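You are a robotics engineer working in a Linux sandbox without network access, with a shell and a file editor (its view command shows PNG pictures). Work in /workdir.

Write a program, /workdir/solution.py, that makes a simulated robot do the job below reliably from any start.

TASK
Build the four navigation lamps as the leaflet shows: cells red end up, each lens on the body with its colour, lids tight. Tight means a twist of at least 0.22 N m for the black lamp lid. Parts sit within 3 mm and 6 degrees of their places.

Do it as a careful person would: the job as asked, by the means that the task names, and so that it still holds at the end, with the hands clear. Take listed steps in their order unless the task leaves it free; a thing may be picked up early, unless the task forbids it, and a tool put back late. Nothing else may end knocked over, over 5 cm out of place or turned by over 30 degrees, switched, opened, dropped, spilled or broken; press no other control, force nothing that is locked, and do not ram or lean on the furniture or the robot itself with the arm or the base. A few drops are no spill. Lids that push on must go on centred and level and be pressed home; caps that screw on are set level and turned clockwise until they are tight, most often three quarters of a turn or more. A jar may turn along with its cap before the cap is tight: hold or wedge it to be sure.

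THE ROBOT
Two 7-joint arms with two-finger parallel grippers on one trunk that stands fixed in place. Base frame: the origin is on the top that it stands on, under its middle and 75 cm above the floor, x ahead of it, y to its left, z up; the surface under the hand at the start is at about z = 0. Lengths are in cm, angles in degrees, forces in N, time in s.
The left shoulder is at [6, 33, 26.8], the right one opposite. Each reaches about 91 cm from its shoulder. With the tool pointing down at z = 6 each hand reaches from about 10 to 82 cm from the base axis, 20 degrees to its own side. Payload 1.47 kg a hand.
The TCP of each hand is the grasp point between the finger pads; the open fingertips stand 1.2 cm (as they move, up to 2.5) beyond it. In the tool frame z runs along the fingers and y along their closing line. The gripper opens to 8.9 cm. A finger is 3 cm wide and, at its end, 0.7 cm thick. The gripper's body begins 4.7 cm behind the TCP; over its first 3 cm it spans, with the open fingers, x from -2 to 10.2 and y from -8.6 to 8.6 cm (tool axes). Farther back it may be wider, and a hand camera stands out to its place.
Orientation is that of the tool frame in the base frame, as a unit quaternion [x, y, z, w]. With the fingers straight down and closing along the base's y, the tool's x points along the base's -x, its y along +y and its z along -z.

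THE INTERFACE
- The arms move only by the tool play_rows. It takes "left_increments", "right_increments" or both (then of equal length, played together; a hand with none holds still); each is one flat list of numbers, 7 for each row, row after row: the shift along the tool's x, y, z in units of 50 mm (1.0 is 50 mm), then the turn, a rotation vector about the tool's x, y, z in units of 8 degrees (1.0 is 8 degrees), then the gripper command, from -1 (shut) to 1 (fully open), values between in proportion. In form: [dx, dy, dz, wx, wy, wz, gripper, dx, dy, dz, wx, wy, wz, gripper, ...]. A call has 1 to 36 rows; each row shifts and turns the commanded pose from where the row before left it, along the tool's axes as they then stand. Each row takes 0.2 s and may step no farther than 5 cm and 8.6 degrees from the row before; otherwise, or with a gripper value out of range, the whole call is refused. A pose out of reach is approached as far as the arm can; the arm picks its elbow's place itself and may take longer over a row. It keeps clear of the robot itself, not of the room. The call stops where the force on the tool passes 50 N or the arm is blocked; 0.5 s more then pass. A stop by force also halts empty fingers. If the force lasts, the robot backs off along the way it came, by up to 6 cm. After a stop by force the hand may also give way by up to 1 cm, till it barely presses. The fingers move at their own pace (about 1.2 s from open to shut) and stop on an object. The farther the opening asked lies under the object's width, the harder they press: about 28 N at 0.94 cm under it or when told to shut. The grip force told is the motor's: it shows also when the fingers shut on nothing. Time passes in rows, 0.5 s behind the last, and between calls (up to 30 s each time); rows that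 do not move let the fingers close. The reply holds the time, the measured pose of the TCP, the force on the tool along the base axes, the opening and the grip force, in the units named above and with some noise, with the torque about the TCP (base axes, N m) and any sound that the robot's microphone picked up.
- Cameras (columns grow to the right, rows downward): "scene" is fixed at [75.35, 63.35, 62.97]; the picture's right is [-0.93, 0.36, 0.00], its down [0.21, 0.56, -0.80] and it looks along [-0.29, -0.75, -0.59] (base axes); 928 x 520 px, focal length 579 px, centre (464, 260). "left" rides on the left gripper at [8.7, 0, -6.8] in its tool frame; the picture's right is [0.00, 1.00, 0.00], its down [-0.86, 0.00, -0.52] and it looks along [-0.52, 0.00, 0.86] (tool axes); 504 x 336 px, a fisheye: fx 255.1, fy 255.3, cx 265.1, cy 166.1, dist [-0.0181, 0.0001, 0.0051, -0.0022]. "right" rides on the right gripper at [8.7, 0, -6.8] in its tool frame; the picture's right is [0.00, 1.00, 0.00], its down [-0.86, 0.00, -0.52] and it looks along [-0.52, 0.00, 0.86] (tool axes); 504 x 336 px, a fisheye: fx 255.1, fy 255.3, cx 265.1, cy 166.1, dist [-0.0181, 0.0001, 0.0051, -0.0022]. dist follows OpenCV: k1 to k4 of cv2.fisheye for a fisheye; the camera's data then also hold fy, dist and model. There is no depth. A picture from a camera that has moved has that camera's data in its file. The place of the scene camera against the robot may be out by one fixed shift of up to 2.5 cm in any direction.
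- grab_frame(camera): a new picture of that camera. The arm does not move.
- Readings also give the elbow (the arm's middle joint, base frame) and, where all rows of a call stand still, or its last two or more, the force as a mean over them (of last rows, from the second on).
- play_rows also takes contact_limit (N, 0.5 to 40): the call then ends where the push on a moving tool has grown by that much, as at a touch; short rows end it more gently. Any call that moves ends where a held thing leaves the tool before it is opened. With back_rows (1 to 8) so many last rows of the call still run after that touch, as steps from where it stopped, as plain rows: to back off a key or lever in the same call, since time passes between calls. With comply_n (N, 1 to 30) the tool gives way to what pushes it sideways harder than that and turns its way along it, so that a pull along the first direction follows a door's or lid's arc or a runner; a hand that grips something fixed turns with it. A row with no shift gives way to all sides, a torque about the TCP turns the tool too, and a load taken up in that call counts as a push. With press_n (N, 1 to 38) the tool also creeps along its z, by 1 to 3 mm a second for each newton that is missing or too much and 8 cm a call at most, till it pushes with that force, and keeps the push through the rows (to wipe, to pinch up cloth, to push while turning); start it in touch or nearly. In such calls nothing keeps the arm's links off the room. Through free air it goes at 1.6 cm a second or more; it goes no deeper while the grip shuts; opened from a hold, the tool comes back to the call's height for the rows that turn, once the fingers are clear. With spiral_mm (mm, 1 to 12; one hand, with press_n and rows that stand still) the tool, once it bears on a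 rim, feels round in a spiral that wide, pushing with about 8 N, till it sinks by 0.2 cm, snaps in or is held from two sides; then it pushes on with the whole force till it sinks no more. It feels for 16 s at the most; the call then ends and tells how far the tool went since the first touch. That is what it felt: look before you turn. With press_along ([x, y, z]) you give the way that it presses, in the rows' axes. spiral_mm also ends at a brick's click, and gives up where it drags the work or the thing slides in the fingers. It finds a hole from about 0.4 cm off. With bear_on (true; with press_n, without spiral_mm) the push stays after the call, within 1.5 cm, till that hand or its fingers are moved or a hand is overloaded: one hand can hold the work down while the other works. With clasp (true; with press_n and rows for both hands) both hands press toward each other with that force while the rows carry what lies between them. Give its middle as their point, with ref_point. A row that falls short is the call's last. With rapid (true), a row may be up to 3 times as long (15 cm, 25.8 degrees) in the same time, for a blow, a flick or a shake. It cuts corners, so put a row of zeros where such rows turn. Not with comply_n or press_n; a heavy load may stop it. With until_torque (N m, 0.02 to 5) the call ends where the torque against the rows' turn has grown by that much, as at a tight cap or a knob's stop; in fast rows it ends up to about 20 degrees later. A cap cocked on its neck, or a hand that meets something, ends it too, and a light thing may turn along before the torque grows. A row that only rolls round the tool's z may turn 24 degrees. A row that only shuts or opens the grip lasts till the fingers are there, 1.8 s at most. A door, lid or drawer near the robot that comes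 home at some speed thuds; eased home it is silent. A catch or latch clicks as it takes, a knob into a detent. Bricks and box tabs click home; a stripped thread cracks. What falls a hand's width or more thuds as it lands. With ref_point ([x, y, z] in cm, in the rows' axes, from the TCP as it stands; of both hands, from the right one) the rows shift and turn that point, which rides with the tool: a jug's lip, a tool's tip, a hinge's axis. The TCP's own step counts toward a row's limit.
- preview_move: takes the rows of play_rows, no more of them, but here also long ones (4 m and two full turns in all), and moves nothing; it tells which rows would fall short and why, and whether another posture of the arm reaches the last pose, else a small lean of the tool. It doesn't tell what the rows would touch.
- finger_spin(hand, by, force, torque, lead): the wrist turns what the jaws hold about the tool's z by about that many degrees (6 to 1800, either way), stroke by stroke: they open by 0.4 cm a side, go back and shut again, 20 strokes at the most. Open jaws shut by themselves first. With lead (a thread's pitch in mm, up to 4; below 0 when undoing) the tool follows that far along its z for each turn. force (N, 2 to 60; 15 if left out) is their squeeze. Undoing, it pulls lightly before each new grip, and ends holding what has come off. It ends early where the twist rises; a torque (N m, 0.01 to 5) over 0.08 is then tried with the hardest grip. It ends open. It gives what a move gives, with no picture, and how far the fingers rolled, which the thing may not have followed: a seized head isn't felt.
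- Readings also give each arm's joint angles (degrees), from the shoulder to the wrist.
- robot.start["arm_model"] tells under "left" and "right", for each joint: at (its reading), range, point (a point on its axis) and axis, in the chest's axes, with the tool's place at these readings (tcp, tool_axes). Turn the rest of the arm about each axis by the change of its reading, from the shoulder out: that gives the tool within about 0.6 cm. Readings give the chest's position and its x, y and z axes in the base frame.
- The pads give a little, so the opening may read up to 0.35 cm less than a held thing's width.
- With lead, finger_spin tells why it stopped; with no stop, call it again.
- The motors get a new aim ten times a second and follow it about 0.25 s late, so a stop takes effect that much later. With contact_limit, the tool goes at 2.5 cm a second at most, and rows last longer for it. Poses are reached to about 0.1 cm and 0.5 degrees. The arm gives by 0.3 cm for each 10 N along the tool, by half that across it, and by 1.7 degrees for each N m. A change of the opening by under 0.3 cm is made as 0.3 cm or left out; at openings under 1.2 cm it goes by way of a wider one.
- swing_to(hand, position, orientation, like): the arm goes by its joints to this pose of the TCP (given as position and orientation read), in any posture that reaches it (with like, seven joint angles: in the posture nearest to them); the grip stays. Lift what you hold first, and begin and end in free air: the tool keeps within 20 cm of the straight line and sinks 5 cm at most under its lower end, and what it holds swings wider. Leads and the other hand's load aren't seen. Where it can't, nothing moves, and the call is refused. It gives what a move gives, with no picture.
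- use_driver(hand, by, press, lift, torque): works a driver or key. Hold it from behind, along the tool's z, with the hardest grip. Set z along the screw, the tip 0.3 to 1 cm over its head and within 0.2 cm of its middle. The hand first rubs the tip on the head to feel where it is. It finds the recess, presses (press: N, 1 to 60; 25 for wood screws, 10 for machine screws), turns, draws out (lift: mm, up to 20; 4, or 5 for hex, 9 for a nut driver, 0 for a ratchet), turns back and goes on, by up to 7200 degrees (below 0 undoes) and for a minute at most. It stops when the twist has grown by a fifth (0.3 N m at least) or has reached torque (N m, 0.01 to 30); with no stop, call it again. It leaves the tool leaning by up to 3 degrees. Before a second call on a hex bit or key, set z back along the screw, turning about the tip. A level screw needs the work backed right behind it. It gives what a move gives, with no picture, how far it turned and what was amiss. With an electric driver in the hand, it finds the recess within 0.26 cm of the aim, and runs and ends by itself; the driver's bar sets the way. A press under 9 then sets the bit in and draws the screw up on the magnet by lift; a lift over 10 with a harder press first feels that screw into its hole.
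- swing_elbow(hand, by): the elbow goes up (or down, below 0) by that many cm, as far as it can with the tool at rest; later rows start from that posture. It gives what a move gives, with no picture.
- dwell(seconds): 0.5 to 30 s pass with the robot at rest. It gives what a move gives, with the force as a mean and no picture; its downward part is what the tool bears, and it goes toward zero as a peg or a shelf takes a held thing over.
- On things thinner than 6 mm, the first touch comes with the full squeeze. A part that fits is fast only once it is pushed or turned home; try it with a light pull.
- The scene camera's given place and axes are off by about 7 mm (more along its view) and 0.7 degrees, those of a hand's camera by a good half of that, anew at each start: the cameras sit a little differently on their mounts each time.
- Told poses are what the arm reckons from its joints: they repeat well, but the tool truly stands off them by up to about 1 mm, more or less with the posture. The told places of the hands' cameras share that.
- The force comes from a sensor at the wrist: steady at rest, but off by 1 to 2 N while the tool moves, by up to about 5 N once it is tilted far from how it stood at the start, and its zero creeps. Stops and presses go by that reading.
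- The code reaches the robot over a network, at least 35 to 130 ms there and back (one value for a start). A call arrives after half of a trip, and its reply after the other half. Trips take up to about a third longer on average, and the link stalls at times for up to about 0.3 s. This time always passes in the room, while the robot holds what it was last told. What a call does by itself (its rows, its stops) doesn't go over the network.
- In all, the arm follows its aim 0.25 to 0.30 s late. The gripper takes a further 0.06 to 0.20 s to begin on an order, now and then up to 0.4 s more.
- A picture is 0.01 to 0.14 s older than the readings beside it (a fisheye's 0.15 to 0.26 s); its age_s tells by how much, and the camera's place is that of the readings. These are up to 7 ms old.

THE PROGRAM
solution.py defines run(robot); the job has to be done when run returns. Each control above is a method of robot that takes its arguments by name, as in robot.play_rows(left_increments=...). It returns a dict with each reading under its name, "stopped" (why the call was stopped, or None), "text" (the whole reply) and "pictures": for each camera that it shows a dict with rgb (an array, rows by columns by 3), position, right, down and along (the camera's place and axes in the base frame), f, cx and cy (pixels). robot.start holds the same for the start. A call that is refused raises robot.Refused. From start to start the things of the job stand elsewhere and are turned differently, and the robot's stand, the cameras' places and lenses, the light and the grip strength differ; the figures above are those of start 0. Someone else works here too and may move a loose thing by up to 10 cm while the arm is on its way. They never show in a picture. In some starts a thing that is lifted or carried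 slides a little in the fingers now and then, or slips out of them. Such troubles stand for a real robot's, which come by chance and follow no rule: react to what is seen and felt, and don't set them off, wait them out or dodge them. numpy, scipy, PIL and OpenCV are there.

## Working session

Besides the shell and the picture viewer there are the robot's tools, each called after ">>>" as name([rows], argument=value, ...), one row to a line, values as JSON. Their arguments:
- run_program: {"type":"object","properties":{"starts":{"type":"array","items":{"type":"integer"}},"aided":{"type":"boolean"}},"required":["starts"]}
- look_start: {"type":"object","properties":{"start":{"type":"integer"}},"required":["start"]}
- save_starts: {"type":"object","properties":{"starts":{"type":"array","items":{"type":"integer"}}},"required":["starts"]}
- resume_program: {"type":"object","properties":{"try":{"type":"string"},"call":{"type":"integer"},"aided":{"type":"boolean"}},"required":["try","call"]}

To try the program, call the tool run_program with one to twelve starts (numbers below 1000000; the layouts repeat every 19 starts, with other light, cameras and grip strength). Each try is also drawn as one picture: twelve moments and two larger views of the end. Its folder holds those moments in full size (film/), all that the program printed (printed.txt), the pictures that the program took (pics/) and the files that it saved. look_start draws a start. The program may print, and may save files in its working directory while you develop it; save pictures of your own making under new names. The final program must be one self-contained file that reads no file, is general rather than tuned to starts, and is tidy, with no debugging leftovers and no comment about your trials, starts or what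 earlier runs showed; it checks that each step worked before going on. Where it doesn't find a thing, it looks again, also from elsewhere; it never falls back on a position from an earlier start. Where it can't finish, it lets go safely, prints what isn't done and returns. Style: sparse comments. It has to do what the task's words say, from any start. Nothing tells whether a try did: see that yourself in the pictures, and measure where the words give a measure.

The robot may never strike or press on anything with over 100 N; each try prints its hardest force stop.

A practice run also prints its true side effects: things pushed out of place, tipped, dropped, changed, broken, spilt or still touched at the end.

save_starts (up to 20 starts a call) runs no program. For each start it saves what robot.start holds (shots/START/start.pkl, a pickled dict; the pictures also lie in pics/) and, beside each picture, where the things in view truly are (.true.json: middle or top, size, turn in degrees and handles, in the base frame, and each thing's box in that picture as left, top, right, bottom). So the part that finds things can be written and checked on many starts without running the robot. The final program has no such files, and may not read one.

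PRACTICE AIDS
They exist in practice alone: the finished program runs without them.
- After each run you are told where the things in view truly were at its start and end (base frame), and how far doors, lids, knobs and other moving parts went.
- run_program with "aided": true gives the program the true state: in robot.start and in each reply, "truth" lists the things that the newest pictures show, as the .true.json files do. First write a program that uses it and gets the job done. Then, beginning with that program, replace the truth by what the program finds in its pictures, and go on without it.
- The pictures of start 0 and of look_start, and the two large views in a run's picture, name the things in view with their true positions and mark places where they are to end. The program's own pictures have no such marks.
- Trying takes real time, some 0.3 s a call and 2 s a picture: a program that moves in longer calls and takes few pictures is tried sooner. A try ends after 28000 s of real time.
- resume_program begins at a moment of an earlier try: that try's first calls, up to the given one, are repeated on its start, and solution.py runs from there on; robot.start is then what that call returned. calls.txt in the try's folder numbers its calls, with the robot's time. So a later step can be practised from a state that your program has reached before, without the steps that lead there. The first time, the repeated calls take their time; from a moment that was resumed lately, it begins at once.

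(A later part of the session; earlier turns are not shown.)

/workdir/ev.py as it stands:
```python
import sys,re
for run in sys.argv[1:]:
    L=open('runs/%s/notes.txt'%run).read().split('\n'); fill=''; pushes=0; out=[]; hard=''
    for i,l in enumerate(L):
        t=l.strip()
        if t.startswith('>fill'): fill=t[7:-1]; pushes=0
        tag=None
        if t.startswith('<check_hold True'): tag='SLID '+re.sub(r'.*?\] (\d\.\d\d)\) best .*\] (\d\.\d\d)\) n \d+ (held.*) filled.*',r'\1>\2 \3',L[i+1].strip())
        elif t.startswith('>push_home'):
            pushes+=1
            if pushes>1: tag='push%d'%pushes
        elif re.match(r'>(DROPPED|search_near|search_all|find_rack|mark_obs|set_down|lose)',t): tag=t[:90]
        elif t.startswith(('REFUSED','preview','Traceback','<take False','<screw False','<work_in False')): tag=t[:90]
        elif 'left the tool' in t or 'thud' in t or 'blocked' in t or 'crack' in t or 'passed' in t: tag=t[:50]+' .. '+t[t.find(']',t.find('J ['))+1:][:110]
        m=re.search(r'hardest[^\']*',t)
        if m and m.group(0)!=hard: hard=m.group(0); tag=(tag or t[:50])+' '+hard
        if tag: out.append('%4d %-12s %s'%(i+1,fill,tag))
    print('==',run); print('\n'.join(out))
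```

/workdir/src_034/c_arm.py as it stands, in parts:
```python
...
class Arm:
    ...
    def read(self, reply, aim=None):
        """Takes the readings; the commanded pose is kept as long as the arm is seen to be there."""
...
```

>>> run_program(starts=[301,2,119,414,473,15,102,424,460,487,479,484], aided=true)

```text
start 301: the program ran to its end; ended at 948 s after 519 calls; force stops 0; side effects: none; picture: runs/040_start301/film.png
truly, at the start (base frame, cm): lamp rack middle [51.0, -13.0, 5.5], turned 88.0 degrees; blue cell middle [55.0, -46.5, 3.4], turned 90.0 degrees; blue cell middle [55.0, -41.5, 3.4], turned 90.0 degrees; blue cell middle [55.0, -36.5, 3.4], turned 90.0 degrees; blue cell middle [55.0, -31.5, 3.4], turned 90.0 degrees; blue cell middle [50.0, -46.5, 3.4], turned 90.0 degrees; blue cell middle [50.0, -41.5, 3.4], turned 90.0 degrees; blue cell middle [50.0, -36.5, 3.4], turned 90.0 degrees; blue cell middle [43.1, -27.6, 3.4], turned -139.0 degrees; white led ring middle [44.2, -44.0, 1.6], turned 90.0 degrees; white led ring middle [44.2, -34.0, 1.6], turned 90.0 degrees; white led ring middle [27.7, -41.1, 0.7], turned 54.0 degrees; white led ring middle [31.7, -31.3, 0.7], turned 82.0 degrees; yellow lens middle [46.5, 15.0, 3.2], turned 90.0 degrees; white lens middle [26.4, 21.6, 2.3], turned -108.0 degrees; red lens middle [38.0, 15.0, 3.2], turned 90.0 degrees
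truly, at the end (base frame, cm): lamp rack middle [51.0, -13.0, 5.5], turned 88.0 degrees; yellow lens middle [45.3, -18.8, 7.5], turned 60.0 degrees; white lens middle [45.8, -6.9, 7.5], turned -173.0 degrees; red lens middle [55.3, -19.1, 7.5], turned 60.0 degrees; green lens middle [55.7, -7.2, 7.5], turned 93.0 degrees; black lamp lid middle [45.7, -6.8, 10.7], turned 142.0 degrees; black lamp lid middle [55.7, -7.2, 10.7], turned 173.0 degrees; black lamp lid middle [55.3, -19.2, 10.7], turned 99.0 degrees; black lamp lid middle [45.3, -18.8, 10.7], turned 153.0 degrees; used spark plug middle [34.0, 54.5, 4.5], turned 0.0 degrees; used spark plug middle [37.6, 54.5, 4.5], turned 0.0 degrees; spark plug block middle [37.6, 54.5, 1.5], turned 0.0 degrees; cell board middle [47.5, -39.0, 1.3], turned 90.0 degrees; plug tester hood middle [13.2, 65.0, 12.7], turned to -0.0 degrees (shut 0.0, open 100.0); spark plug tester test key middle [21.6, 67.2, 5.0], slid to -0.0 (shut 0.0, open 0.2); spark plug tester middle [15.5, 65.0, 6.8], turned 90.0 degrees
truly, parts that move: plug tester hood turns from 0 (shut) to 100 (open) degrees: -0 at the start, -0 to -0 on the way, -0 at the end; spark plug tester test key slides from 0 (shut) to 2 (open) mm: -0 at the start, -0 to -0 on the way, -0 at the end
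All four lamps are built.
filled 20 {'take': 21, 'search_near': 1, 'search_all': 0, 'find_rack': 0, 'lose': 0, 'set_down': 0, 'push_home': 21} slid 0 left 1 swings 23 cpu 31

start 2: the program ran to its end; ended at 912 s after 511 calls; force stops 0; side effects: none; picture: runs/040_start2/film.png
truly, at the start (base frame, cm): lamp rack middle [55.0, -3.2, 5.5], turned 89.0 degrees; blue cell middle [60.0, -36.5, 3.4], turned 90.0 degrees; blue cell middle [60.0, -31.5, 3.4], turned 90.0 degrees; blue cell middle [60.0, -26.5, 3.4], turned 90.0 degrees; blue cell middle [60.0, -21.5, 3.4], turned 90.0 degrees; blue cell middle [55.0, -36.5, 3.4], turned 90.0 degrees; blue cell middle [55.0, -31.5, 3.4], turned 90.0 degrees; blue cell middle [55.0, -26.5, 3.4], turned 90.0 degrees; blue cell middle [55.0, -21.5, 3.4], turned 90.0 degrees; white led ring middle [49.2, -34.0, 1.6], turned 90.0 degrees; white led ring middle [49.2, -24.0, 1.6], turned 90.0 degrees; white led ring middle [33.4, -40.1, 0.7], turned -14.0 degrees; white led ring middle [38.4, -18.5, 1.2], turned -23.0 degrees; yellow lens middle [51.5, 25.0, 3.2], turned 90.0 degrees; white lens middle [43.0, 16.2, 3.2], turned 90.0 degrees; red lens middle [43.0, 25.0, 3.2], turned 90.0 degrees
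truly, at the end (base frame, cm): lamp rack middle [55.0, -3.2, 5.5], turned 89.0 degrees; yellow lens middle [49.3, -9.1, 7.5], turned 60.0 degrees; white lens middle [49.6, 2.8, 7.5], turned 90.0 degrees; red lens middle [59.3, -9.4, 7.5], turned 165.0 degrees; green lens middle [59.6, 2.6, 7.5], turned -135.0 degrees; black lamp lid middle [49.3, -9.1, 10.7], turned 153.0 degrees; black lamp lid middle [49.6, 2.9, 10.7], turned 155.0 degrees; black lamp lid middle [59.3, -9.3, 10.7], turned 131.0 degrees; black lamp lid middle [59.6, 2.6, 10.7], turned -166.0 degrees; used spark plug middle [42.6, 64.5, 4.5], turned 0.0 degrees; spark plug block middle [42.6, 64.5, 1.5], turned 0.0 degrees; cell board middle [52.5, -29.0, 1.3], turned 90.0 degrees; lens board middle [52.5, 25.0, 0.5], turned 90.0 degrees; plug tester hood middle [18.2, 75.0, 12.7], turned to -0.0 degrees (shut 0.0, open 100.0); spark plug tester test key middle [26.6, 77.2, 5.0], slid to -0.0 (shut 0.0, open 0.2); lamp leaflet middle [24.8, -4.6, 13.3], turned 90.0 degrees
truly, parts that move: plug tester hood turns from 0 (shut) to 100 (open) degrees: -0 at the start, -0 to -0 on the way, -0 at the end; spark plug tester test key slides from 0 (shut) to 2 (open) mm: -0 at the start, -0 to -0 on the way, -0 at the end
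All four lamps are built.
filled 20 {'take': 20, 'search_near': 0, 'search_all': 0, 'find_rack': 0, 'lose': 0, 'set_down': 0, 'push_home': 21} slid 1 left 0 swings 29 cpu 30

start 119: the program ran to its end; ended at 892 s after 498 calls; force stops 0; side effects: none; picture: runs/040_start119/film.png
truly, at the start (base frame, cm): lamp rack middle [57.6, 7.2, 5.5], turned -177.0 degrees; blue cell middle [69.7, -17.6, 2.5], turned -164.0 degrees; blue cell middle [60.0, -21.5, 3.4], turned 90.0 degrees; blue cell middle [66.6, -18.8, 2.5], turned -79.0 degrees; blue cell middle [60.0, -11.5, 3.4], turned 90.0 degrees; blue cell middle [55.0, -26.5, 3.4], turned 90.0 degrees; blue cell middle [55.0, -21.5, 3.4], turned 90.0 degrees; blue cell middle [55.0, -16.5, 3.4], turned 90.0 degrees; blue cell middle [55.0, -11.5, 3.4], turned 90.0 degrees; white led ring middle [49.2, -24.0, 1.6], turned 90.0 degrees; white led ring middle [49.2, -10.8, 1.6], turned 141.0 degrees; white led ring middle [42.7, -24.0, 1.6], turned 90.0 degrees; white led ring middle [33.8, -25.8, 0.7], turned 80.0 degrees; yellow lens middle [51.5, 35.0, 3.2], turned 90.0 degrees; white lens middle [40.1, 24.2, 3.2], turned 77.0 degrees; red lens middle [20.8, 35.5, 2.3], turned -58.0 degrees
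truly, at the end (base frame, cm): lamp rack middle [57.5, 7.2, 5.5], turned -177.0 degrees; yellow lens middle [63.9, 1.9, 7.5], turned 60.0 degrees; white lens middle [51.9, 1.3, 7.5], turned 62.0 degrees; red lens middle [63.3, 11.9, 7.5], turned -28.0 degrees; green lens middle [51.4, 11.4, 7.5], turned 75.0 degrees; black lamp lid middle [51.3, 11.3, 10.7], turned 160.0 degrees; black lamp lid middle [51.8, 1.4, 10.7], turned 150.0 degrees; black lamp lid middle [63.3, 12.0, 10.7], turned -177.0 degrees; black lamp lid middle [63.8, 2.0, 10.7], turned 168.0 degrees; lens board middle [52.5, 35.0, 0.5], turned 90.0 degrees; lamp leaflet middle [24.2, 7.1, 13.3], turned 89.0 degrees; used spark plug middle [39.0, 74.5, 4.5], turned 0.0 degrees; cell board middle [52.5, -19.0, 1.3], turned 90.0 degrees; used spark plug middle [42.6, 74.5, 4.5], turned 0.0 degrees; spark plug block middle [42.6, 74.5, 1.5], turned 0.0 degrees; trolling motor tiller middle [34.4, -81.3, 5.6], turned to -35.0 degrees (shut -35.0, open 35.0)
truly, parts that move: trolling motor tiller turns from -35 (shut) to 35 (open) degrees: -35 at the start, -35 to -35 on the way, -35 at the end
All four lamps are built.
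filled 20 {'take': 20, 'search_near': 0, 'search_all': 0, 'find_rack': 0, 'lose': 0, 'set_down': 0, 'push_home': 20} slid 0 left 0 swings 24 cpu 27

start 414: the program ran to its end; ended at 900 s after 499 calls; force stops 0; side effects: none; picture: runs/040_start414/film.png
truly, at the start (base frame, cm): lamp rack middle [49.7, 2.1, 5.5], turned 88.0 degrees; blue cell middle [55.0, -31.5, 3.4], turned 90.0 degrees; blue cell middle [55.0, -26.5, 3.4], turned 90.0 degrees; blue cell middle [55.0, -21.5, 3.4], turned 90.0 degrees; blue cell middle [55.0, -16.5, 3.4], turned 90.0 degrees; blue cell middle [50.0, -31.5, 3.4], turned 90.0 degrees; blue cell middle [50.0, -26.5, 3.4], turned 90.0 degrees; blue cell middle [50.0, -21.5, 3.4], turned 90.0 degrees; blue cell middle [44.3, -14.9, 3.4], turned 5.0 degrees; white led ring middle [44.2, -29.0, 1.6], turned 90.0 degrees; white led ring middle [44.2, -19.0, 1.6], turned 90.0 degrees; white led ring middle [35.6, -18.8, 1.6], turned -63.0 degrees; white led ring middle [27.4, -29.2, 0.7], turned -152.0 degrees; yellow lens middle [46.5, 30.0, 3.2], turned 90.0 degrees; white lens middle [28.5, 32.5, 2.3], turned 91.0 degrees; red lens middle [38.0, 30.0, 3.2], turned 90.0 degrees
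truly, at the end (base frame, cm): lamp rack middle [49.6, 2.2, 5.5], turned 88.0 degrees; yellow lens middle [43.9, -3.6, 7.5], turned 45.0 degrees; white lens middle [44.4, 8.4, 7.5], turned 61.0 degrees; red lens middle [54.0, -4.0, 7.5], turned 61.0 degrees; green lens middle [54.3, 8.0, 7.5], turned 75.0 degrees; black lamp lid middle [54.3, 8.0, 10.7], turned 150.0 degrees; black lamp lid middle [44.3, 8.3, 10.7], turned 137.0 degrees; black lamp lid middle [43.9, -3.7, 10.7], turned -110.0 degrees; black lamp lid middle [53.9, -4.0, 10.7], turned 165.0 degrees; lens board middle [47.5, 30.0, 0.5], turned 90.0 degrees; cell board middle [47.5, -24.0, 1.3], turned 90.0 degrees; used spark plug middle [34.0, 69.5, 4.5], turned 0.0 degrees; used spark plug middle [37.6, 69.5, 4.5], turned 0.0 degrees; spark plug block middle [37.6, 69.5, 1.5], turned 0.0 degrees; plug tester hood middle [13.2, 80.0, 12.7], turned to -0.0 degrees (shut 0.0, open 100.0)
truly, parts that move: plug tester hood turns from 0 (shut) to 100 (open) degrees: -0 at the start, -0 to -0 on the way, -0 at the end
All four lamps are built.
filled 20 {'take': 20, 'search_near': 0, 'search_all': 0, 'find_rack': 0, 'lose': 0, 'set_down': 0, 'push_home': 21} slid 0 left 0 swings 21 cpu 29

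start 473: the program ran to its end; ended at 932 s after 512 calls; force stops 0; side effects: none; picture: runs/040_start473/film.png
truly, at the start (base frame, cm): lamp rack middle [56.5, -8.0, 5.5], turned 87.0 degrees; blue cell middle [70.9, -32.7, 2.5], turned 15.0 degrees; blue cell middle [68.4, -28.6, 2.5], turned -165.0 degrees; blue cell middle [60.0, -31.5, 3.4], turned 90.0 degrees; blue cell middle [60.0, -26.5, 3.4], turned 90.0 degrees; blue cell middle [55.0, -41.5, 3.4], turned 90.0 degrees; blue cell middle [55.0, -36.5, 3.4], turned 90.0 degrees; blue cell middle [55.0, -31.5, 3.4], turned 90.0 degrees; blue cell middle [55.0, -26.5, 3.4], turned 90.0 degrees; white led ring middle [49.2, -39.0, 1.6], turned 90.0 degrees; white led ring middle [49.2, -29.0, 1.6], turned 90.0 degrees; white led ring middle [34.8, -43.0, 0.7], turned -66.0 degrees; white led ring middle [40.3, -23.4, 1.6], turned 37.0 degrees; yellow lens middle [51.5, 20.0, 3.2], turned 90.0 degrees; white lens middle [43.0, 11.2, 3.2], turned 90.0 degrees; red lens middle [43.0, 20.0, 3.2], turned 90.0 degrees
truly, at the end (base frame, cm): lamp rack middle [56.5, -8.0, 5.5], turned 87.0 degrees; yellow lens middle [50.7, -13.8, 7.5], turned 60.0 degrees; white lens middle [51.3, -1.8, 7.5], turned 90.0 degrees; red lens middle [60.6, -14.3, 7.5], turned -44.0 degrees; green lens middle [61.2, -2.2, 7.5], turned 89.0 degrees; black lamp lid middle [60.7, -14.2, 10.7], turned 164.0 degrees; black lamp lid middle [51.3, -1.8, 10.7], turned 164.0 degrees; black lamp lid middle [61.3, -2.3, 10.7], turned -163.0 degrees; black lamp lid middle [50.7, -13.7, 10.7], turned 174.0 degrees; spark plug block middle [42.6, 59.5, 1.5], turned 0.0 degrees; plug tester hood middle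 [18.2, 70.0, 12.7], turned to -0.0 degrees (shut 0.0, open 100.0); cell board middle [52.5, -34.0, 1.3], turned 90.0 degrees; spark plug tester test key middle [26.6, 72.2, 5.0], slid to -0.0 (shut 0.0, open 0.2); spark plug tester middle [20.5, 70.0, 6.8], turned 90.0 degrees; lens board middle [52.5, 20.0, 0.5], turned 90.0 degrees; lamp leaflet middle [24.7, -4.6, 13.3], turned 91.0 degrees
truly, parts that move: plug tester hood turns from 0 (shut) to 100 (open) degrees: -0 at the start, -0 to -0 on the way, -0 at the end; spark plug tester test key slides from 0 (shut) to 2 (open) mm: -0 at the start, -0 to -0 on the way, -0 at the end
All four lamps are built.
filled 20 {'take': 21, 'search_near': 0, 'search_all': 0, 'find_rack': 0, 'lose': 0, 'set_down': 1, 'push_home': 22} slid 0 left 0 swings 18 cpu 31

start 15: the program ran to its end; ended at 877 s after 483 calls; force stops 0; side effects: none; picture: runs/040_start15/film.png
truly, at the start (base frame, cm): lamp rack middle [49.7, 2.1, 5.5], turned 88.0 degrees; blue cell middle [55.0, -31.5, 3.4], turned 90.0 degrees; blue cell middle [55.0, -26.5, 3.4], turned 90.0 degrees; blue cell middle [55.0, -21.5, 3.4], turned 90.0 degrees; blue cell middle [55.0, -16.5, 3.4], turned 90.0 degrees; blue cell middle [50.0, -31.5, 3.4], turned 90.0 degrees; blue cell middle [50.0, -26.5, 3.4], turned 90.0 degrees; blue cell middle [50.0, -21.5, 3.4], turned 90.0 degrees; blue cell middle [44.3, -14.9, 3.4], turned 5.0 degrees; white led ring middle [44.2, -29.0, 1.6], turned 90.0 degrees; white led ring middle [44.2, -19.0, 1.6], turned 90.0 degrees; white led ring middle [35.6, -18.8, 1.6], turned -63.0 degrees; white led ring middle [27.4, -29.2, 0.7], turned -152.0 degrees; yellow lens middle [46.5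, 30.0, 3.2], turned 90.0 degrees; white lens middle [28.5, 32.5, 2.3], turned 91.0 degrees; red lens middle [38.0, 30.0, 3.2], turned 90.0 degrees
truly, at the end (base frame, cm): lamp rack middle [49.6, 2.2, 5.5], turned 88.0 degrees; yellow lens middle [44.0, -3.7, 7.5], turned 46.0 degrees; white lens middle [44.3, 8.3, 7.5], turned 62.0 degrees; red lens middle [54.0, -3.9, 7.5], turned 61.0 degrees; green lens middle [54.3, 8.1, 7.5], turned 75.0 degrees; black lamp lid middle [53.9, -4.0, 10.7], turned 154.0 degrees; black lamp lid middle [44.3, 8.3, 10.7], turned 152.0 degrees; black lamp lid middle [43.9, -3.7, 10.7], turned -99.0 degrees; black lamp lid middle [54.3, 8.0, 10.7], turned 168.0 degrees; lens board middle [47.5, 30.0, 0.5], turned 90.0 degrees; cell board middle [47.5, -24.0, 1.3], turned 90.0 degrees; used spark plug middle [34.0, 69.5, 4.5], turned 0.0 degrees; used spark plug middle [37.6, 69.5, 4.5], turned 0.0 degrees; spark plug block middle [37.6, 69.5, 1.5], turned 0.0 degrees; plug tester hood middle [13.2, 80.0, 12.7], turned to -0.0 degrees (shut 0.0, open 100.0)
truly, parts that move: plug tester hood turns from 0 (shut) to 100 (open) degrees: -0 at the start, -0 to -0 on the way, -0 at the end
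All four lamps are built.
filled 20 {'take': 20, 'search_near': 0, 'search_all': 0, 'find_rack': 0, 'lose': 0, 'set_down': 0, 'push_home': 20} slid 0 left 0 swings 15 cpu 28

start 102: the program ran to its end; ended at 940 s after 519 calls; force stops 0; side effects: none; picture: runs/040_start102/film.png
truly, at the start (base frame, cm): lamp rack middle [57.2, -7.3, 5.5], turned 90.0 degrees; blue cell middle [60.0, -41.5, 3.4], turned 90.0 degrees; blue cell middle [60.0, -36.5, 3.4], turned 90.0 degrees; blue cell middle [60.0, -31.5, 3.4], turned 90.0 degrees; blue cell middle [60.0, -26.5, 3.4], turned 90.0 degrees; blue cell middle [55.0, -41.5, 3.4], turned 90.0 degrees; blue cell middle [55.0, -36.5, 3.4], turned 90.0 degrees; blue cell middle [55.0, -31.5, 3.4], turned 90.0 degrees; blue cell middle [58.1, -22.4, 3.4], turned 85.0 degrees; white led ring middle [49.2, -39.0, 1.6], turned 90.0 degrees; white led ring middle [49.2, -29.0, 1.6], turned 90.0 degrees; white led ring middle [42.7, -39.0, 1.6], turned 90.0 degrees; white led ring middle [38.4, -27.1, 1.2], turned -36.0 degrees; yellow lens middle [51.5, 20.0, 3.2], turned 90.0 degrees; white lens middle [40.3, 13.6, 3.2], turned 176.0 degrees; red lens middle [27.5, 28.5, 2.3], turned 53.0 degrees
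truly, at the end (base frame, cm): lamp rack middle [57.2, -7.3, 5.5], turned 90.0 degrees; yellow lens middle [51.7, -13.3, 7.5], turned 60.0 degrees; white lens middle [51.7, -1.2, 7.5], turned 176.0 degrees; red lens middle [61.7, -13.3, 7.5], turned -112.0 degrees; green lens middle [61.7, -1.2, 7.5], turned 90.0 degrees; black lamp lid middle [61.7, -1.3, 10.7], turned -178.0 degrees; black lamp lid middle [51.7, -13.2, 10.7], turned 160.0 degrees; black lamp lid middle [51.7, -1.2, 10.7], turned 115.0 degrees; black lamp lid middle [61.7, -13.3, 10.7], turned 164.0 degrees; used spark plug middle [39.0, 59.5, 4.5], turned 0.0 degrees; used spark plug middle [42.6, 59.5, 4.5], turned 0.0 degrees; spark plug block middle [42.6, 59.5, 1.5], turned 0.0 degrees; plug tester hood middle [18.2, 70.0, 12.7], turned to -0.0 degrees (shut 0.0, open 100.0); cell board middle [52.5, -34.0, 1.3], turned 90.0 degrees; spark plug tester test key middle [26.6, 72.2, 5.0], slid to -0.0 (shut 0.0, open 0.2); spark plug tester middle [20.5, 70.0, 6.8], turned 90.0 degrees
truly, parts that move: plug tester hood turns from 0 (shut) to 100 (open) degrees: -0 at the start, -0 to -0 on the way, -0 at the end; spark plug tester test key slides from 0 (shut) to 2 (open) mm: -0 at the start, -0 to -0 on the way, -0 at the end
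All four lamps are built.
filled 20 {'take': 22, 'search_near': 1, 'search_all': 0, 'find_rack': 1, 'lose': 0, 'set_down': 1, 'push_home': 22} slid 0 left 0 swings 16 cpu 30

start 424: the program ran to its end; ended at 943 s after 519 calls; force stops 0; side effects: none; picture: runs/040_start424/film.png
truly, at the start (base frame, cm): lamp rack middle [56.5, 3.2, 5.5], turned 92.0 degrees; blue cell middle [60.0, -31.5, 3.4], turned 90.0 degrees; blue cell middle [60.0, -26.5, 3.4], turned 90.0 degrees; blue cell middle [69.4, -21.8, 2.5], turned -153.0 degrees; blue cell middle [60.0, -16.5, 3.4], turned 90.0 degrees; blue cell middle [55.0, -31.5, 3.4], turned 90.0 degrees; blue cell middle [55.0, -26.5, 3.4], turned 90.0 degrees; blue cell middle [55.0, -21.5, 3.4], turned 90.0 degrees; blue cell middle [55.0, -16.5, 3.4], turned 90.0 degrees; white led ring middle [49.2, -29.0, 1.6], turned 90.0 degrees; white led ring middle [49.2, -19.0, 1.6], turned 90.0 degrees; white led ring middle [34.1, -30.9, 0.7], turned -3.0 degrees; white led ring middle [40.2, -12.8, 1.6], turned 85.0 degrees; yellow lens middle [51.5, 30.0, 3.2], turned 90.0 degrees; white lens middle [43.0, 21.2, 3.2], turned 90.0 degrees; red lens middle [43.0, 30.0, 3.2], turned 90.0 degrees
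truly, at the end (base frame, cm): lamp rack middle [56.5, 3.3, 5.5], turned 92.0 degrees; yellow lens middle [51.2, -2.9, 7.5], turned 60.0 degrees; white lens middle [50.8, 9.1, 7.5], turned 75.0 degrees; red lens middle [61.3, -2.6, 7.5], turned 60.0 degrees; green lens middle [60.8, 9.5, 7.5], turned 74.0 degrees; black lamp lid middle [51.2, -2.9, 10.7], turned 146.0 degrees; black lamp lid middle [50.8, 9.1, 10.7], turned 163.0 degrees; black lamp lid middle [60.8, 9.4, 10.7], turned -175.0 degrees; black lamp lid middle [61.2, -2.6, 10.7], turned 151.0 degrees; lens board middle [52.5, 30.0, 0.5], turned 90.0 degrees; used spark plug middle [39.0, 69.5, 4.5], turned 0.0 degrees; used spark plug middle [42.6, 69.5, 4.5], turned 0.0 degrees; cell board middle [52.5, -24.0, 1.3], turned 90.0 degrees; spark plug block middle [42.6, 69.5, 1.5], turned 0.0 degrees; lamp leaflet middle [26.1, -4.8, 13.3], turned 90.0 degrees; plug tester hood middle [18.2, 80.0, 12.7], turned to -0.0 degrees (shut 0.0, open 100.0)
truly, parts that move: plug tester hood turns from 0 (shut) to 100 (open) degrees: -0 at the start, -0 to -0 on the way, -0 at the end
All four lamps are built.
filled 20 {'take': 21, 'search_near': 0, 'search_all': 0, 'find_rack': 0, 'lose': 0, 'set_down': 1, 'push_home': 20} slid 0 left 0 swings 25 cpu 31

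start 460: the program ran to its end; ended at 913 s after 498 calls; force stops 0; side effects: none; picture: runs/040_start460/film.png
truly, at the start (base frame, cm): lamp rack middle [56.7, -2.5, 5.5], turned 88.0 degrees; blue cell middle [69.6, -33.0, 2.5], turned 88.0 degrees; blue cell middle [70.6, -28.2, 2.5], turned 76.0 degrees; blue cell middle [66.5, -24.4, 2.5], turned -45.0 degrees; blue cell middle [59.5, -21.9, 3.4], turned 90.0 degrees; blue cell middle [54.5, -36.8, 3.4], turned 90.0 degrees; blue cell middle [54.5, -31.8, 3.4], turned 90.0 degrees; blue cell middle [54.5, -26.8, 3.4], turned 90.0 degrees; blue cell middle [54.5, -21.8, 3.4], turned 90.0 degrees; white led ring middle [48.7, -34.3, 1.6], turned 90.0 degrees; white led ring middle [49.5, -21.1, 1.6], turned 99.0 degrees; white led ring middle [30.8, -28.3, 0.7], turned 57.0 degrees; white led ring middle [42.0, -21.2, 1.6], turned 17.0 degrees; yellow lens middle [51.0, 24.7, 3.2], turned 90.0 degrees; white lens middle [42.5, 15.9, 3.2], turned 90.0 degrees; red lens middle [42.5, 24.7, 3.2], turned 90.0 degrees
truly, at the end (base frame, cm): lamp rack middle [56.6, -2.5, 5.5], turned 88.0 degrees; yellow lens middle [51.0, -8.2, 7.5], turned 60.0 degrees; white lens middle [51.4, 3.8, 7.5], turned 90.0 degrees; red lens middle [60.9, -8.6, 7.5], turned -180.0 degrees; green lens middle [61.4, 3.4, 7.5], turned 75.0 degrees; black lamp lid middle [60.9, -8.7, 10.7], turned -175.0 degrees; black lamp lid middle [50.9, -8.3, 10.7], turned 171.0 degrees; black lamp lid middle [61.4, 3.3, 10.7], turned -83.0 degrees; black lamp lid middle [51.4, 3.7, 10.7], turned 172.0 degrees; used spark plug middle [39.0, 64.5, 4.5], turned 0.0 degrees; used spark plug middle [42.6, 64.5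, 4.5], turned 0.0 degrees; spark plug block middle [42.6, 64.5, 1.5], turned 0.0 degrees; cell board middle [52.0, -29.3, 1.3], turned 90.0 degrees; lens board middle [52.0, 24.7, 0.5], turned 90.0 degrees; plug tester hood middle [18.2, 75.0, 12.7], turned to -0.0 degrees (shut 0.0, open 100.0); spark plug tester middle [20.5, 75.0, 6.8], turned 90.0 degrees
truly, parts that move: plug tester hood turns from 0 (shut) to 100 (open) degrees: -0 at the start, -0 to -0 on the way, -0 at the end
All four lamps are built.
filled 20 {'take': 20, 'search_near': 0, 'search_all': 0, 'find_rack': 0, 'lose': 0, 'set_down': 0, 'push_home': 23} slid 0 left 0 swings 18 cpu 29

start 487: the program ran to its end; ended at 984 s after 512 calls; force stops 0; side effects: none; picture: runs/040_start487/film.png
truly, at the start (base frame, cm): lamp rack middle [56.3, -7.6, 5.5], turned 88.0 degrees; blue cell middle [60.0, -41.5, 3.4], turned 90.0 degrees; blue cell middle [60.0, -36.5, 3.4], turned 90.0 degrees; blue cell middle [60.0, -31.5, 3.4], turned 90.0 degrees; blue cell middle [60.0, -26.5, 3.4], turned 90.0 degrees; blue cell middle [55.0, -41.5, 3.4], turned 90.0 degrees; blue cell middle [55.0, -36.5, 3.4], turned 90.0 degrees; blue cell middle [55.0, -31.5, 3.4], turned 90.0 degrees; blue cell middle [49.7, -22.3, 3.4], turned -153.0 degrees; white led ring middle [49.2, -39.0, 1.6], turned 90.0 degrees; white led ring middle [49.8, -27.1, 1.6], turned -170.0 degrees; white led ring middle [32.7, -36.5, 0.7], turned -70.0 degrees; white led ring middle [38.9, -22.7, 1.4], turned -41.0 degrees; yellow lens middle [51.5, 20.0, 3.2], turned 90.0 degrees; white lens middle [43.9, 10.5, 3.2], turned 17.0 degrees; red lens middle [43.0, 20.0, 3.2], turned 90.0 degrees
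truly, at the end (base frame, cm): lamp rack middle [56.2, -7.6, 5.5], turned 88.0 degrees; yellow lens middle [50.5, -13.4, 7.5], turned 59.0 degrees; white lens middle [51.0, -1.4, 7.5], turned 17.0 degrees; red lens middle [60.4, -13.8, 7.5], turned -56.0 degrees; green lens middle [61.0, -1.9, 7.5], turned -151.0 degrees; black lamp lid middle [61.0, -1.8, 10.7], turned 155.0 degrees; black lamp lid middle [51.0, -1.4, 10.7], turned 162.0 degrees; black lamp lid middle [50.5, -13.4, 10.7], turned -117.0 degrees; black lamp lid middle [60.5, -13.8, 10.7], turned 162.0 degrees; used spark plug middle [39.0, 59.5, 4.5], turned 0.0 degrees; used spark plug middle [42.6, 59.5, 4.5], turned 0.0 degrees; spark plug block middle [42.6, 59.5, 1.5], turned 0.0 degrees; plug tester hood middle [18.2, 70.0, 12.7], turned to -0.0 degrees (shut 0.0, open 100.0); cell board middle [52.4, -34.1, 1.3], turned 90.0 degrees; spark plug tester test key middle [26.6, 72.2, 5.0], slid to -0.0 (shut 0.0, open 0.2); lamp leaflet middle [24.7, -9.3, 13.3], turned 90.0 degrees
truly, parts that move: plug tester hood turns from 0 (shut) to 100 (open) degrees: -0 at the start, -0 to -0 on the way, -0 at the end; spark plug tester test key slides from 0 (shut) to 2 (open) mm: -0 at the start, -0 to -0 on the way, -0 at the end
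All four lamps are built.
filled 20 {'take': 21, 'search_near': 0, 'search_all': 0, 'find_rack': 0, 'lose': 0, 'set_down': 1, 'push_home': 23} slid 0 left 0 swings 15 cpu 29

start 479: the program ran to its end; ended at 918 s after 502 calls; force stops 0; side effects: none; picture: runs/040_start479/film.png
truly, at the start (base frame, cm): lamp rack middle [56.7, -2.5, 5.5], turned 88.0 degrees; blue cell middle [69.6, -33.0, 2.5], turned 88.0 degrees; blue cell middle [70.6, -28.2, 2.5], turned 76.0 degrees; blue cell middle [66.5, -24.4, 2.5], turned -45.0 degrees; blue cell middle [59.5, -21.9, 3.4], turned 90.0 degrees; blue cell middle [54.5, -36.8, 3.4], turned 90.0 degrees; blue cell middle [54.5, -31.8, 3.4], turned 90.0 degrees; blue cell middle [54.5, -26.8, 3.4], turned 90.0 degrees; blue cell middle [54.5, -21.8, 3.4], turned 90.0 degrees; white led ring middle [48.7, -34.3, 1.6], turned 90.0 degrees; white led ring middle [49.5, -21.1, 1.6], turned 99.0 degrees; white led ring middle [30.8, -28.3, 0.7], turned 57.0 degrees; white led ring middle [42.0, -21.2, 1.6], turned 17.0 degrees; yellow lens middle [51.0, 24.7, 3.2], turned 90.0 degrees; white lens middle [42.5, 15.9, 3.2], turned 90.0 degrees; red lens middle [42.5, 24.7, 3.2], turned 90.0 degrees
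truly, at the end (base frame, cm): lamp rack middle [56.6, -2.5, 5.5], turned 88.0 degrees; yellow lens middle [50.9, -8.3, 7.5], turned 57.0 degrees; white lens middle [51.4, 3.7, 7.5], turned 90.0 degrees; red lens middle [60.9, -8.7, 7.5], turned 86.0 degrees; green lens middle [61.5, 3.3, 7.5], turned 75.0 degrees; black lamp lid middle [60.9, -8.7, 10.7], turned 156.0 degrees; black lamp lid middle [61.4, 3.3, 10.7], turned 166.0 degrees; black lamp lid middle [51.4, 3.7, 10.7], turned -92.0 degrees; black lamp lid middle [50.9, -8.3, 10.7], turned 177.0 degrees; used spark plug middle [39.0, 64.5, 4.5], turned 0.0 degrees; used spark plug middle [42.6, 64.5, 4.5], turned 0.0 degrees; spark plug block middle [42.6, 64.5, 1.5], turned 0.0 degrees; cell board middle [52.0, -29.3, 1.3], turned 90.0 degrees; lens board middle [52.0, 24.7, 0.5], turned 90.0 degrees; plug tester hood middle [18.2, 75.0, 12.7], turned to -0.0 degrees (shut 0.0, open 100.0); spark plug tester test key middle [26.6, 77.2, 5.0], slid to -0.0 (shut 0.0, open 0.2)
truly, parts that move: plug tester hood turns from 0 (shut) to 100 (open) degrees: -0 at the start, -0 to -0 on the way, -0 at the end; spark plug tester test key slides from 0 (shut) to 2 (open) mm: -0 at the start, -0 to -0 on the way, -0 at the end
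All four lamps are built.
filled 20 {'take': 20, 'search_near': 0, 'search_all': 0, 'find_rack': 0, 'lose': 0, 'set_down': 0, 'push_home': 23} slid 0 left 0 swings 19 cpu 30

start 484: the program ran to its end; ended at 939 s after 495 calls; force stops 0; side effects: none; picture: runs/040_start484/film.png
truly, at the start (base frame, cm): lamp rack middle [54.5, -2.7, 5.5], turned 86.0 degrees; blue cell middle [70.7, -32.5, 2.5], turned -94.0 degrees; blue cell middle [60.0, -31.5, 3.4], turned 90.0 degrees; blue cell middle [60.0, -26.5, 3.4], turned 90.0 degrees; blue cell middle [60.0, -21.5, 3.4], turned 90.0 degrees; blue cell middle [55.0, -36.5, 3.4], turned 90.0 degrees; blue cell middle [55.0, -31.5, 3.4], turned 90.0 degrees; blue cell middle [55.0, -26.5, 3.4], turned 90.0 degrees; blue cell middle [49.6, -18.5, 3.4], turned 26.0 degrees; white led ring middle [49.2, -34.0, 1.6], turned 90.0 degrees; white led ring middle [49.2, -24.0, 1.6], turned 90.0 degrees; white led ring middle [38.8, -16.8, 1.3], turned -43.0 degrees; white led ring middle [33.8, -29.6, 0.7], turned -74.0 degrees; yellow lens middle [51.5, 25.0, 3.2], turned 90.0 degrees; white lens middle [40.2, 15.5, 3.2], turned 91.0 degrees; red lens middle [33.4, 26.2, 2.3], turned -27.0 degrees
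truly, at the end (base frame, cm): lamp rack middle [54.5, -2.7, 5.5], turned 86.0 degrees; yellow lens middle [48.6, -8.2, 7.5], turned 60.0 degrees; white lens middle [49.4, 3.7, 7.5], turned 73.0 degrees; red lens middle [58.6, -9.0, 7.5], turned 49.0 degrees; green lens middle [59.4, 3.0, 7.5], turned 75.0 degrees; black lamp lid middle [58.6, -9.0, 10.7], turned 149.0 degrees; black lamp lid middle [48.6, -8.3, 10.7], turned 156.0 degrees; black lamp lid middle [49.4, 3.7, 10.7], turned 178.0 degrees; black lamp lid middle [59.4, 3.0, 10.7], turned -176.0 degrees; spark plug block middle [42.6, 64.5, 1.5], turned 0.0 degrees; cell board middle [52.5, -29.0, 1.3], turned 90.0 degrees; lens board middle [52.5, 25.0, 0.5], turned 90.0 degrees; plug tester hood middle [18.2, 75.0, 12.7], turned to -0.0 degrees (shut 0.0, open 100.0); spark plug tester middle [20.5, 75.0, 6.8], turned 90.0 degrees; lamp leaflet middle [24.5, -2.5, 13.3], turned 90.0 degrees
truly, parts that move: plug tester hood turns from 0 (shut) to 100 (open) degrees: -0 at the start, -0 to -0 on the way, -0 at the end
All four lamps are built.
filled 20 {'take': 21, 'search_near': 1, 'search_all': 0, 'find_rack': 0, 'lose': 1, 'set_down': 0, 'push_home': 20} slid 0 left 0 swings 16 cpu 30
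```

```bash
cd /workdir; python ev.py $(ls runs | grep ^040_) | cut -c1-150
```

```text
== 040_start102
 281 (cell 3 -1)  >search_near (right [58.03, -22.55, 3.17])
 288 (cell 3 -1)  >find_rack (right (shot50 shot51 shot52))
 291 (cell 3 -1)  <take False
 450 (ring 2 0)   push2
 757 (lid 0 0)    >set_down (left (lid 0 0))
 806 (lid 0 0)    push2
== 040_start119

== 040_start15

== 040_start2
 411 (cell 1 -1)  push2
 563 (ring 1 0)   SLID 0.45>0.73 held ring[1.0, -0.02, 2.17]/[-0.354, 0.001, -0.935]
== 040_start301
 800 (lid 1 0)    #397 l t675 P[41.12, 4.99, 15.07] y-155 l0 err [-4 ..  stopped in row 9 (left hand): the held thing left the tool; the commanded pos
 802 (lid 1 0)    >search_near (left [41.12, 4.99, 15.07])
 849 (lid 1 0)    push2
== 040_start414
 603 (lens 0 0)   push2
== 040_start424
 101 (cell 2 1)   >set_down (right (cell 2 1))
== 040_start460
 433 (ring 2 0)   push2
 442 (ring 2 0)   push3
 568 (ring 1 0)   push2
== 040_start473
 433 (ring 2 0)   push2
 442 (ring 2 0)   push3
 751 (lid 0 0)    >set_down (left (lid 0 0))
== 040_start479
 440 (ring 2 0)   push2
 449 (ring 2 0)   push3
 894 (lid 1 0)    push2
== 040_start484
 838 (lid 1 0)    >lose ((left lid[59.95, 16.31, 1.48]/[-0.015, 0.019, 1.0] P[59.93, 16.35, 3.32] y165 l1 7.
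 839 (lid 1 0)    >search_near (left [59.95, 16.31, 1.48])
 851 (lid 1 0)    <take False
== 040_start487
 550 (ring 1 0)   push2
 559 (ring 1 0)   push3
 568 (ring 1 0)   push4
 757 (lid 0 0)    >set_down (left (lid 0 0))
```

```bash
cd /workdir && sh() { sed -n "$2,$3p" runs/$1/notes.txt | sed -e 's/^ *//' -e 's/ J \[[^]]*\]//' -e 's/stopped in row [0-9]* ([a-z]* hand): /STOP /' | grep -v '^parts' | cut -c1-150; echo; }; sh 040_start102 276 292; sh 040_start424 84 103; sh 040_start484 829 838; sh 040_start487 528 572 | grep -v '^#[0-9]* shot\|^>check\|^<check'
```

```text
rack [56.73 -7.18  0.04] 89.79 0.88
>fill ((cell 3 -1))
>take ((right cell[54.99, -31.4, 3.4]/[0.019, -0.011, 1.0] P[55.07, -31.45, 7.39] y180 l1 3.16 0))
#155 r t268 P[54.92, -31.35, 15.02] y-110 l0 err [-0.07  0.05 -0.08] w 3.19 F [ 0.2  0.1 -0.4]  
#156 shot49
>search_near (right [58.03, -22.55, 3.17])
#157 r t271 P[56.92, -20.75, 21.97] y-59 l0 err [-0.07  0.1  -0.03] w 8.87 F [ 0.2  0.  -0.5]  
#158 shot50
#159 r t275 P[59.87, -22.06, 21.98] y-169 l0 err [-0.12  0.1  -0.02] w 8.87 F [ 0.2  0.1 -0.5]  
#160 shot51
#161 r t279 P[57.63, -24.45, 21.98] y81 l0 err [-0.09  0.08 -0.02] w 8.87 F [ 0.3  0.  -0.5]  
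#162 shot52
>find_rack (right (shot50 shot51 shot52))
rack [56.73 -7.25  0.03] 89.81 0.93
<take False
>take ((right cell[54.99, -31.4, 3.4]/[0.019, -0.011, 1.0] P[55.07, -31.45, 7.39] y180 l1 3.16 0))

#67 r t132 P[54.13, -31.54, 11.66] y180 l1 err [-0.01 -0.02 -0.09] w 3.16 F [-0.2  0.   0. ]  
#68 shot23
>refine (cell[55.19, -31.53, 3.29]/[-0.013, 0.002, 1.0] (shot22 shot23))
fit cell[55.07, -31.49, 3.31]/[-0.003, -0.006, 1.0] 0.79
fit cell[55.06, -31.5, 3.31]/[0.0, -0.0, 1.0] 0.76
<refine cell[55.06, -31.5, 3.31]/[0.0, -0.0, 1.0]
#69 r t135 P[54.08, -31.53, 7.23] y180 l0 err [ 0.02 -0.03 -0.07] w 3.16 F [0.  0.  0.2]  
#70 shot24
>refine (cell[55.06, -31.5, 3.31]/[0.0, -0.0, 1.0] (shot22 shot23 shot24))
fit cell[55.06, -31.5, 3.36]/[0.008, 0.004, 1.0] 0.73
fit cell[55.07, -31.49, 3.35]/[0.0, 0.0, 1.0] 0.73
<refine cell[55.07, -31.49, 3.35]/[0.0, 0.0, 1.0]
#71 r t136 P[54.08, -31.53, 7.23] y180 l0 err [ 0.02 -0.03 -0.07] w 1.40 F [ 0.1 -0.1  0.3]  
#72 r t138 P[54.12, -31.47, 9.76] y180 l0 err [ 0.06  0.03 -0.04] w 1.40 F [ 0.  -0.2 -0.2]  
<take True
>insert (right (cell 2 1))
>line_up (right (cell 2 1))
>set_down (right (cell 2 1))
#74 r t142 P[43.47, -6.88, 8.79] y-120 l0 err [-0.04 -0.02 -0.03] w 1.40 F [0. 0. 0.]  
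#75 shot25

fit lid[60.05, 16.22, 1.56]/[-0.005, -0.008, 1.0] 0.56
fit lid[59.84, 15.93, 0.89]/[-0.015, 0.018, 1.0] 0.39
fit lid[60.01, 16.13, 1.34]/[0.055, -0.005, 0.998] 0.47
fit lid[60.02, 16.15, 1.38]/[0.03, 0.011, 0.999] 0.49
fit lid[59.99, 16.08, 1.22]/[0.028, -0.051, 0.998] 0.43
fit lid[60.0, 16.1, 1.19]/[0.073, 0.071, 0.995] 0.40
fit lid[60.03, 16.13, 1.2]/[0.059, 0.356, 0.933] 0.40
fit lid[59.98, 16.14, 1.27]/[-0.07, 0.17, 0.983] 0.42
fit lid[60.0, 16.14, 1.38]/[0.031, 0.012, 0.999] 0.11
>lose ((left lid[59.95, 16.31, 1.48]/[-0.015, 0.019, 1.0] P[59.93, 16.35, 3.32] y165 l1 7.20 0))

<refine ring[38.99, -22.87, 1.42]/[-0.385, 0.004, 0.923]
#268 r t457 P[37.93, -22.89, 3.5] y180 l2 err [-0.09 -0.   -0.15] w 3.76 F [-0.1 -0.2  0.4]  
#269 r t459 P[37.94, -22.89, 6.05] y180 l2 err [-0.08 -0.   -0.1 ] w 3.76 F [ 0.  -0.1 -0.1]  
<take True
>insert (right (ring 1 0))
>line_up (right (ring 1 0))
#271 r t462 P[50.49, -13.62, 15.38] y-150 l25 err [ 0.   -0.08 -0.14] w 3.76 F [ 0.1 -0.1 -0.3]  
fits check_hold (ring[50.65, -13.59, 13.08]/[0.007, -0.001, 1.0] 0.73) best (ring[50.65, -13.59, 13.08]/[0.007, -0.001, 1.0] 0.73) n 7 held ring[1.1, 
rack [55.81 -7.72  0.02] 87.76 1.00
<line_up 210
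>work_in (right (ring 1 0) 210)
>push_home (right P[50.4, -13.55, 9.92] y-150 l24)
#273 r t464 P[50.37, -13.6, 14.31] y-150 l25 err [-0.03 -0.05 -0.11] w 3.76 F [0.3 0.  0. ]  
#274 r t466 P[50.44, -13.51, 13.42] y-150 l25 err [ 0.   -0.02  3.7 ] w 3.76 F [ 1.5  0.8 -0.7] STOP the force on the tool changed by as much as was a
fits check_hold (ring[50.6, -13.49, 11.12]/[0.007, -0.0, 1.0] 0.78) best (ring[50.57, -13.51, 11.1]/[0.008, 0.0, 1.0] 0.80) n 7 held ring[1.09, 0.08, 
rack [55.8  -7.7   0.03] 87.81 0.97
>push_home (right P[50.39, -13.52, 9.94] y-150 l24)
#276 r t467 P[50.37, -13.54, 14.43] y-150 l25 err [-0.07 -0.03 -0.01] w 3.76 F [ 0.2  0.  -0.4]  
#277 r t469 P[50.36, -13.54, 14.43] y-150 l24 err [-0.03 -0.02 -0.01] w 3.76 F [ 0.1  0.1 -0.2]  
#278 r t472 P[50.41, -13.5, 11.04] y-150 l23 err [0.02 0.02 1.3 ] w 3.76 F [2.8 1.1 0. ] STOP the force on the tool changed by as much as was asked; t
fits check_hold (ring[50.61, -13.47, 8.72]/[-0.01, -0.008, 1.0] 0.79) best (ring[50.6, -13.48, 8.71]/[-0.009, -0.008, 1.0] 0.80) n 7 held ring[1.1, 0.
rack [55.82 -7.7   0.02] 87.79 0.97
>push_home (right P[50.29, -13.59, 9.95] y-150 l24)
#280 r t474 P[50.3, -13.56, 14.39] y-150 l24 err [-0.11 -0.06 -0.06] w 3.76 F [ 0.3 -0.1 -0.2]  
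#281 r t475 P[50.21, -13.61, 14.45] y-150 l25 err [-0.08 -0.02  0.  ] w 3.76 F [ 0.3  0.1 -0.1]  
#282 r t477 P[50.36, -13.57, 13.87] y-150 l24 err [-0.   -0.01  4.12] w 3.76 F [1.5 0.4 0.4] STOP the force on the tool changed by as much as was aske
fits check_hold (ring[50.54, -13.55, 11.56]/[0.001, -0.004, 1.0] 0.71) best (ring[50.54, -13.55, 11.57]/[0.004, -0.002, 1.0] 0.73) n 7 held ring[1.09,
rack [55.8  -7.72  0.02] 87.78 0.96
>push_home (right P[50.51, -13.46, 9.93] y-150 l24)
#284 r t478 P[50.24, -13.61, 14.42] y-150 l25 err [-0.12 -0.04 -0.01] w 3.76 F [ 0.2  0.1 -0.3]  
#285 r t479 P[50.43, -13.54, 14.4] y-150 l25 err [-0.08 -0.08 -0.03] w 3.76 F [ 0.2  0.1 -0.2]  
#286 r t483 P[50.5, -13.48, 10.05] y-150 l25 err [-0.09 -0.09  0.32] w 3.76 F [ 0.  -0.1  0.8] STOP the force on the tool changed by as much as was as
<work_in True
```

```bash
cd /workdir && sh() { sed -n "$2,$3p" runs/$1/notes.txt | sed -e 's/^ *//' -e 's/ J \[[^]]*\]//' -e 's/stopped in row [0-9]* ([a-z]* hand): /STOP /' | cut -c1-150; echo; }; sh 040_start484 818 829;  sh 040_start484 849 868 | grep -v '^#'; python - <<'E'
import re,glob,numpy as np,collections
# first agreement of each refine, by kind
for pre in ('031_','040_'):
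  D=collections.defaultdict(list)
  for r in sorted(glob.glob('runs/%s*'%pre)):
    L=open(r+'/notes.txt').read().split('\n')
    for i,l in enumerate(L):
        if '>refine' in l:
            m=re.match(r'\s*fit (\w+ ?\w*)\[.* (\d\.\d\d)$',L[i+1]); D[m[1]].append((float(m[2]),r[14:],i))
  for k,v in D.items(): print(pre,k,len(v),'median',np.median([x[0] for x in v]),sorted(v)[:4])
E
```

```text
>confirm (left (lid 2 0) lid[59.48, 2.88, 10.43]/[-0.004, -0.009, 1.0])
#410 shot115
rack [54.07 -2.61  0.05] 86.35 0.92
fits confirm (lid[59.43, 3.04, 10.44]/[-0.001, 0.003, 1.0] 0.93) best (lid[59.43, 3.04, 10.44]/[-0.001, 0.003, 1.0] 0.93) n 1 held None filled 18
>fill ((lid 1 0))
>take ((left lid[59.95, 16.31, 1.48]/[-0.015, 0.019, 1.0] P[59.93, 16.35, 3.32] y165 l1 7.20 0))
#412 l t751 P[59.86, 16.33, 15.13] y-125 l0 err [-0.09  0.02  0.03] w 7.17 F [0.5 0.1 0.4]  
#413 shot116
#414 l t755 P[59.85, 16.33, 8.08] y165 l1 err [-0.08 -0.02 -0.  ] w 7.17 F [ 0.6 -0.1  0.4]  
#415 shot117
>refine (lid[59.95, 16.31, 1.48]/[-0.015, 0.019, 1.0] (shot116 shot117))
fit lid[60.05, 16.22, 1.56]/[-0.005, -0.008, 1.0] 0.56

parts (lid[51.48, 33.89, 1.63]/[-0.0, 0.033, 0.999] lid[61.01, 22.09, 1.65]/[0.002, 0.049, 0.999]) wanted []
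<lose False
<take False
>take ((left lid[51.48, 33.89, 1.63]/[-0.0, 0.033, 0.999] P[51.48, 33.95, 3.47] y180 l2 7.20 0))
>refine (lid[51.48, 33.89, 1.63]/[-0.0, 0.033, 0.999] (shot121 shot122))
fit lid[51.52, 33.85, 1.59]/[-0.004, 0.001, 1.0] 1.00
fit lid[51.52, 33.85, 1.58]/[-0.0, -0.0, 1.0] 1.00
<refine lid[51.52, 33.85, 1.58]/[-0.0, -0.0, 1.0]
>refine (lid[51.52, 33.85, 1.58]/[-0.0, -0.0, 1.0] (shot121 shot122 shot123))
fit lid[51.52, 33.85, 1.57]/[0.01, -0.003, 1.0] 0.98
fit lid[51.52, 33.85, 1.58]/[0.0, -0.0, 1.0] 0.96
<refine lid[51.52, 33.85, 1.58]/[0.0, -0.0, 1.0]

031_ cell 204 median 0.79 [(0.46, '257', 398), (0.59, '253', 89), (0.63, '253', 331), (0.64, '261', 215)]
031_ ring 100 median 0.82 [(0.56, '259', 501), (0.62, '261', 537), (0.68, '258', 582), (0.71, '253', 451)]
031_ red lens 24 median 0.825 [(0.73, '250', 600), (0.74, '250', 594), (0.75, '260', 615), (0.78, '259', 625)]
031_ green lens 24 median 0.8 [(0.77, '260', 699), (0.78, '252', 694), (0.78, '258', 655), (0.78, '260', 693)]
031_ yellow lens 24 median 0.875 [(0.82, '250', 678), (0.83, '254', 652), (0.85, '251', 651), (0.85, '259', 697)]
031_ white lens 24 median 0.83 [(0.73, '250', 717), (0.79, '251', 696), (0.79, '252', 661), (0.79, '254', 691)]
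031_ lid 106 median 0.98 [(0.5, '250', 868), (0.56, '261', 848), (0.79, '250', 903), (0.8, '252', 860)]
040_ cell 194 median 0.77 [(0.41, '102', 375), (0.61, '424', 210), (0.63, '15', 163), (0.64, '424', 169)]
040_ ring 96 median 0.84 [(0.69, '424', 450), (0.69, '484', 407), (0.71, '484', 485), (0.72, '484', 446)]
040_ red lens 24 median 0.83 [(0.75, '414', 571), (0.76, '473', 585), (0.78, '460', 591), (0.78, '479', 583)]
040_ green lens 24 median 0.81 [(0.72, '479', 622), (0.73, '479', 628), (0.74, '2', 629), (0.78, '2', 635)]
040_ yellow lens 24 median 0.84 [(0.75, '102', 669), (0.75, '473', 657), (0.76, '473', 663), (0.78, '414', 658)]
040_ white lens 24 median 0.81 [(0.68, '473', 696), (0.68, '473', 702), (0.72, '119', 655), (0.74, '460', 708)]
040_ lid 105 median 0.98 [(0.56, '484', 827), (0.77, '460', 931), (0.78, '460', 752), (0.81, '102', 846)]
```

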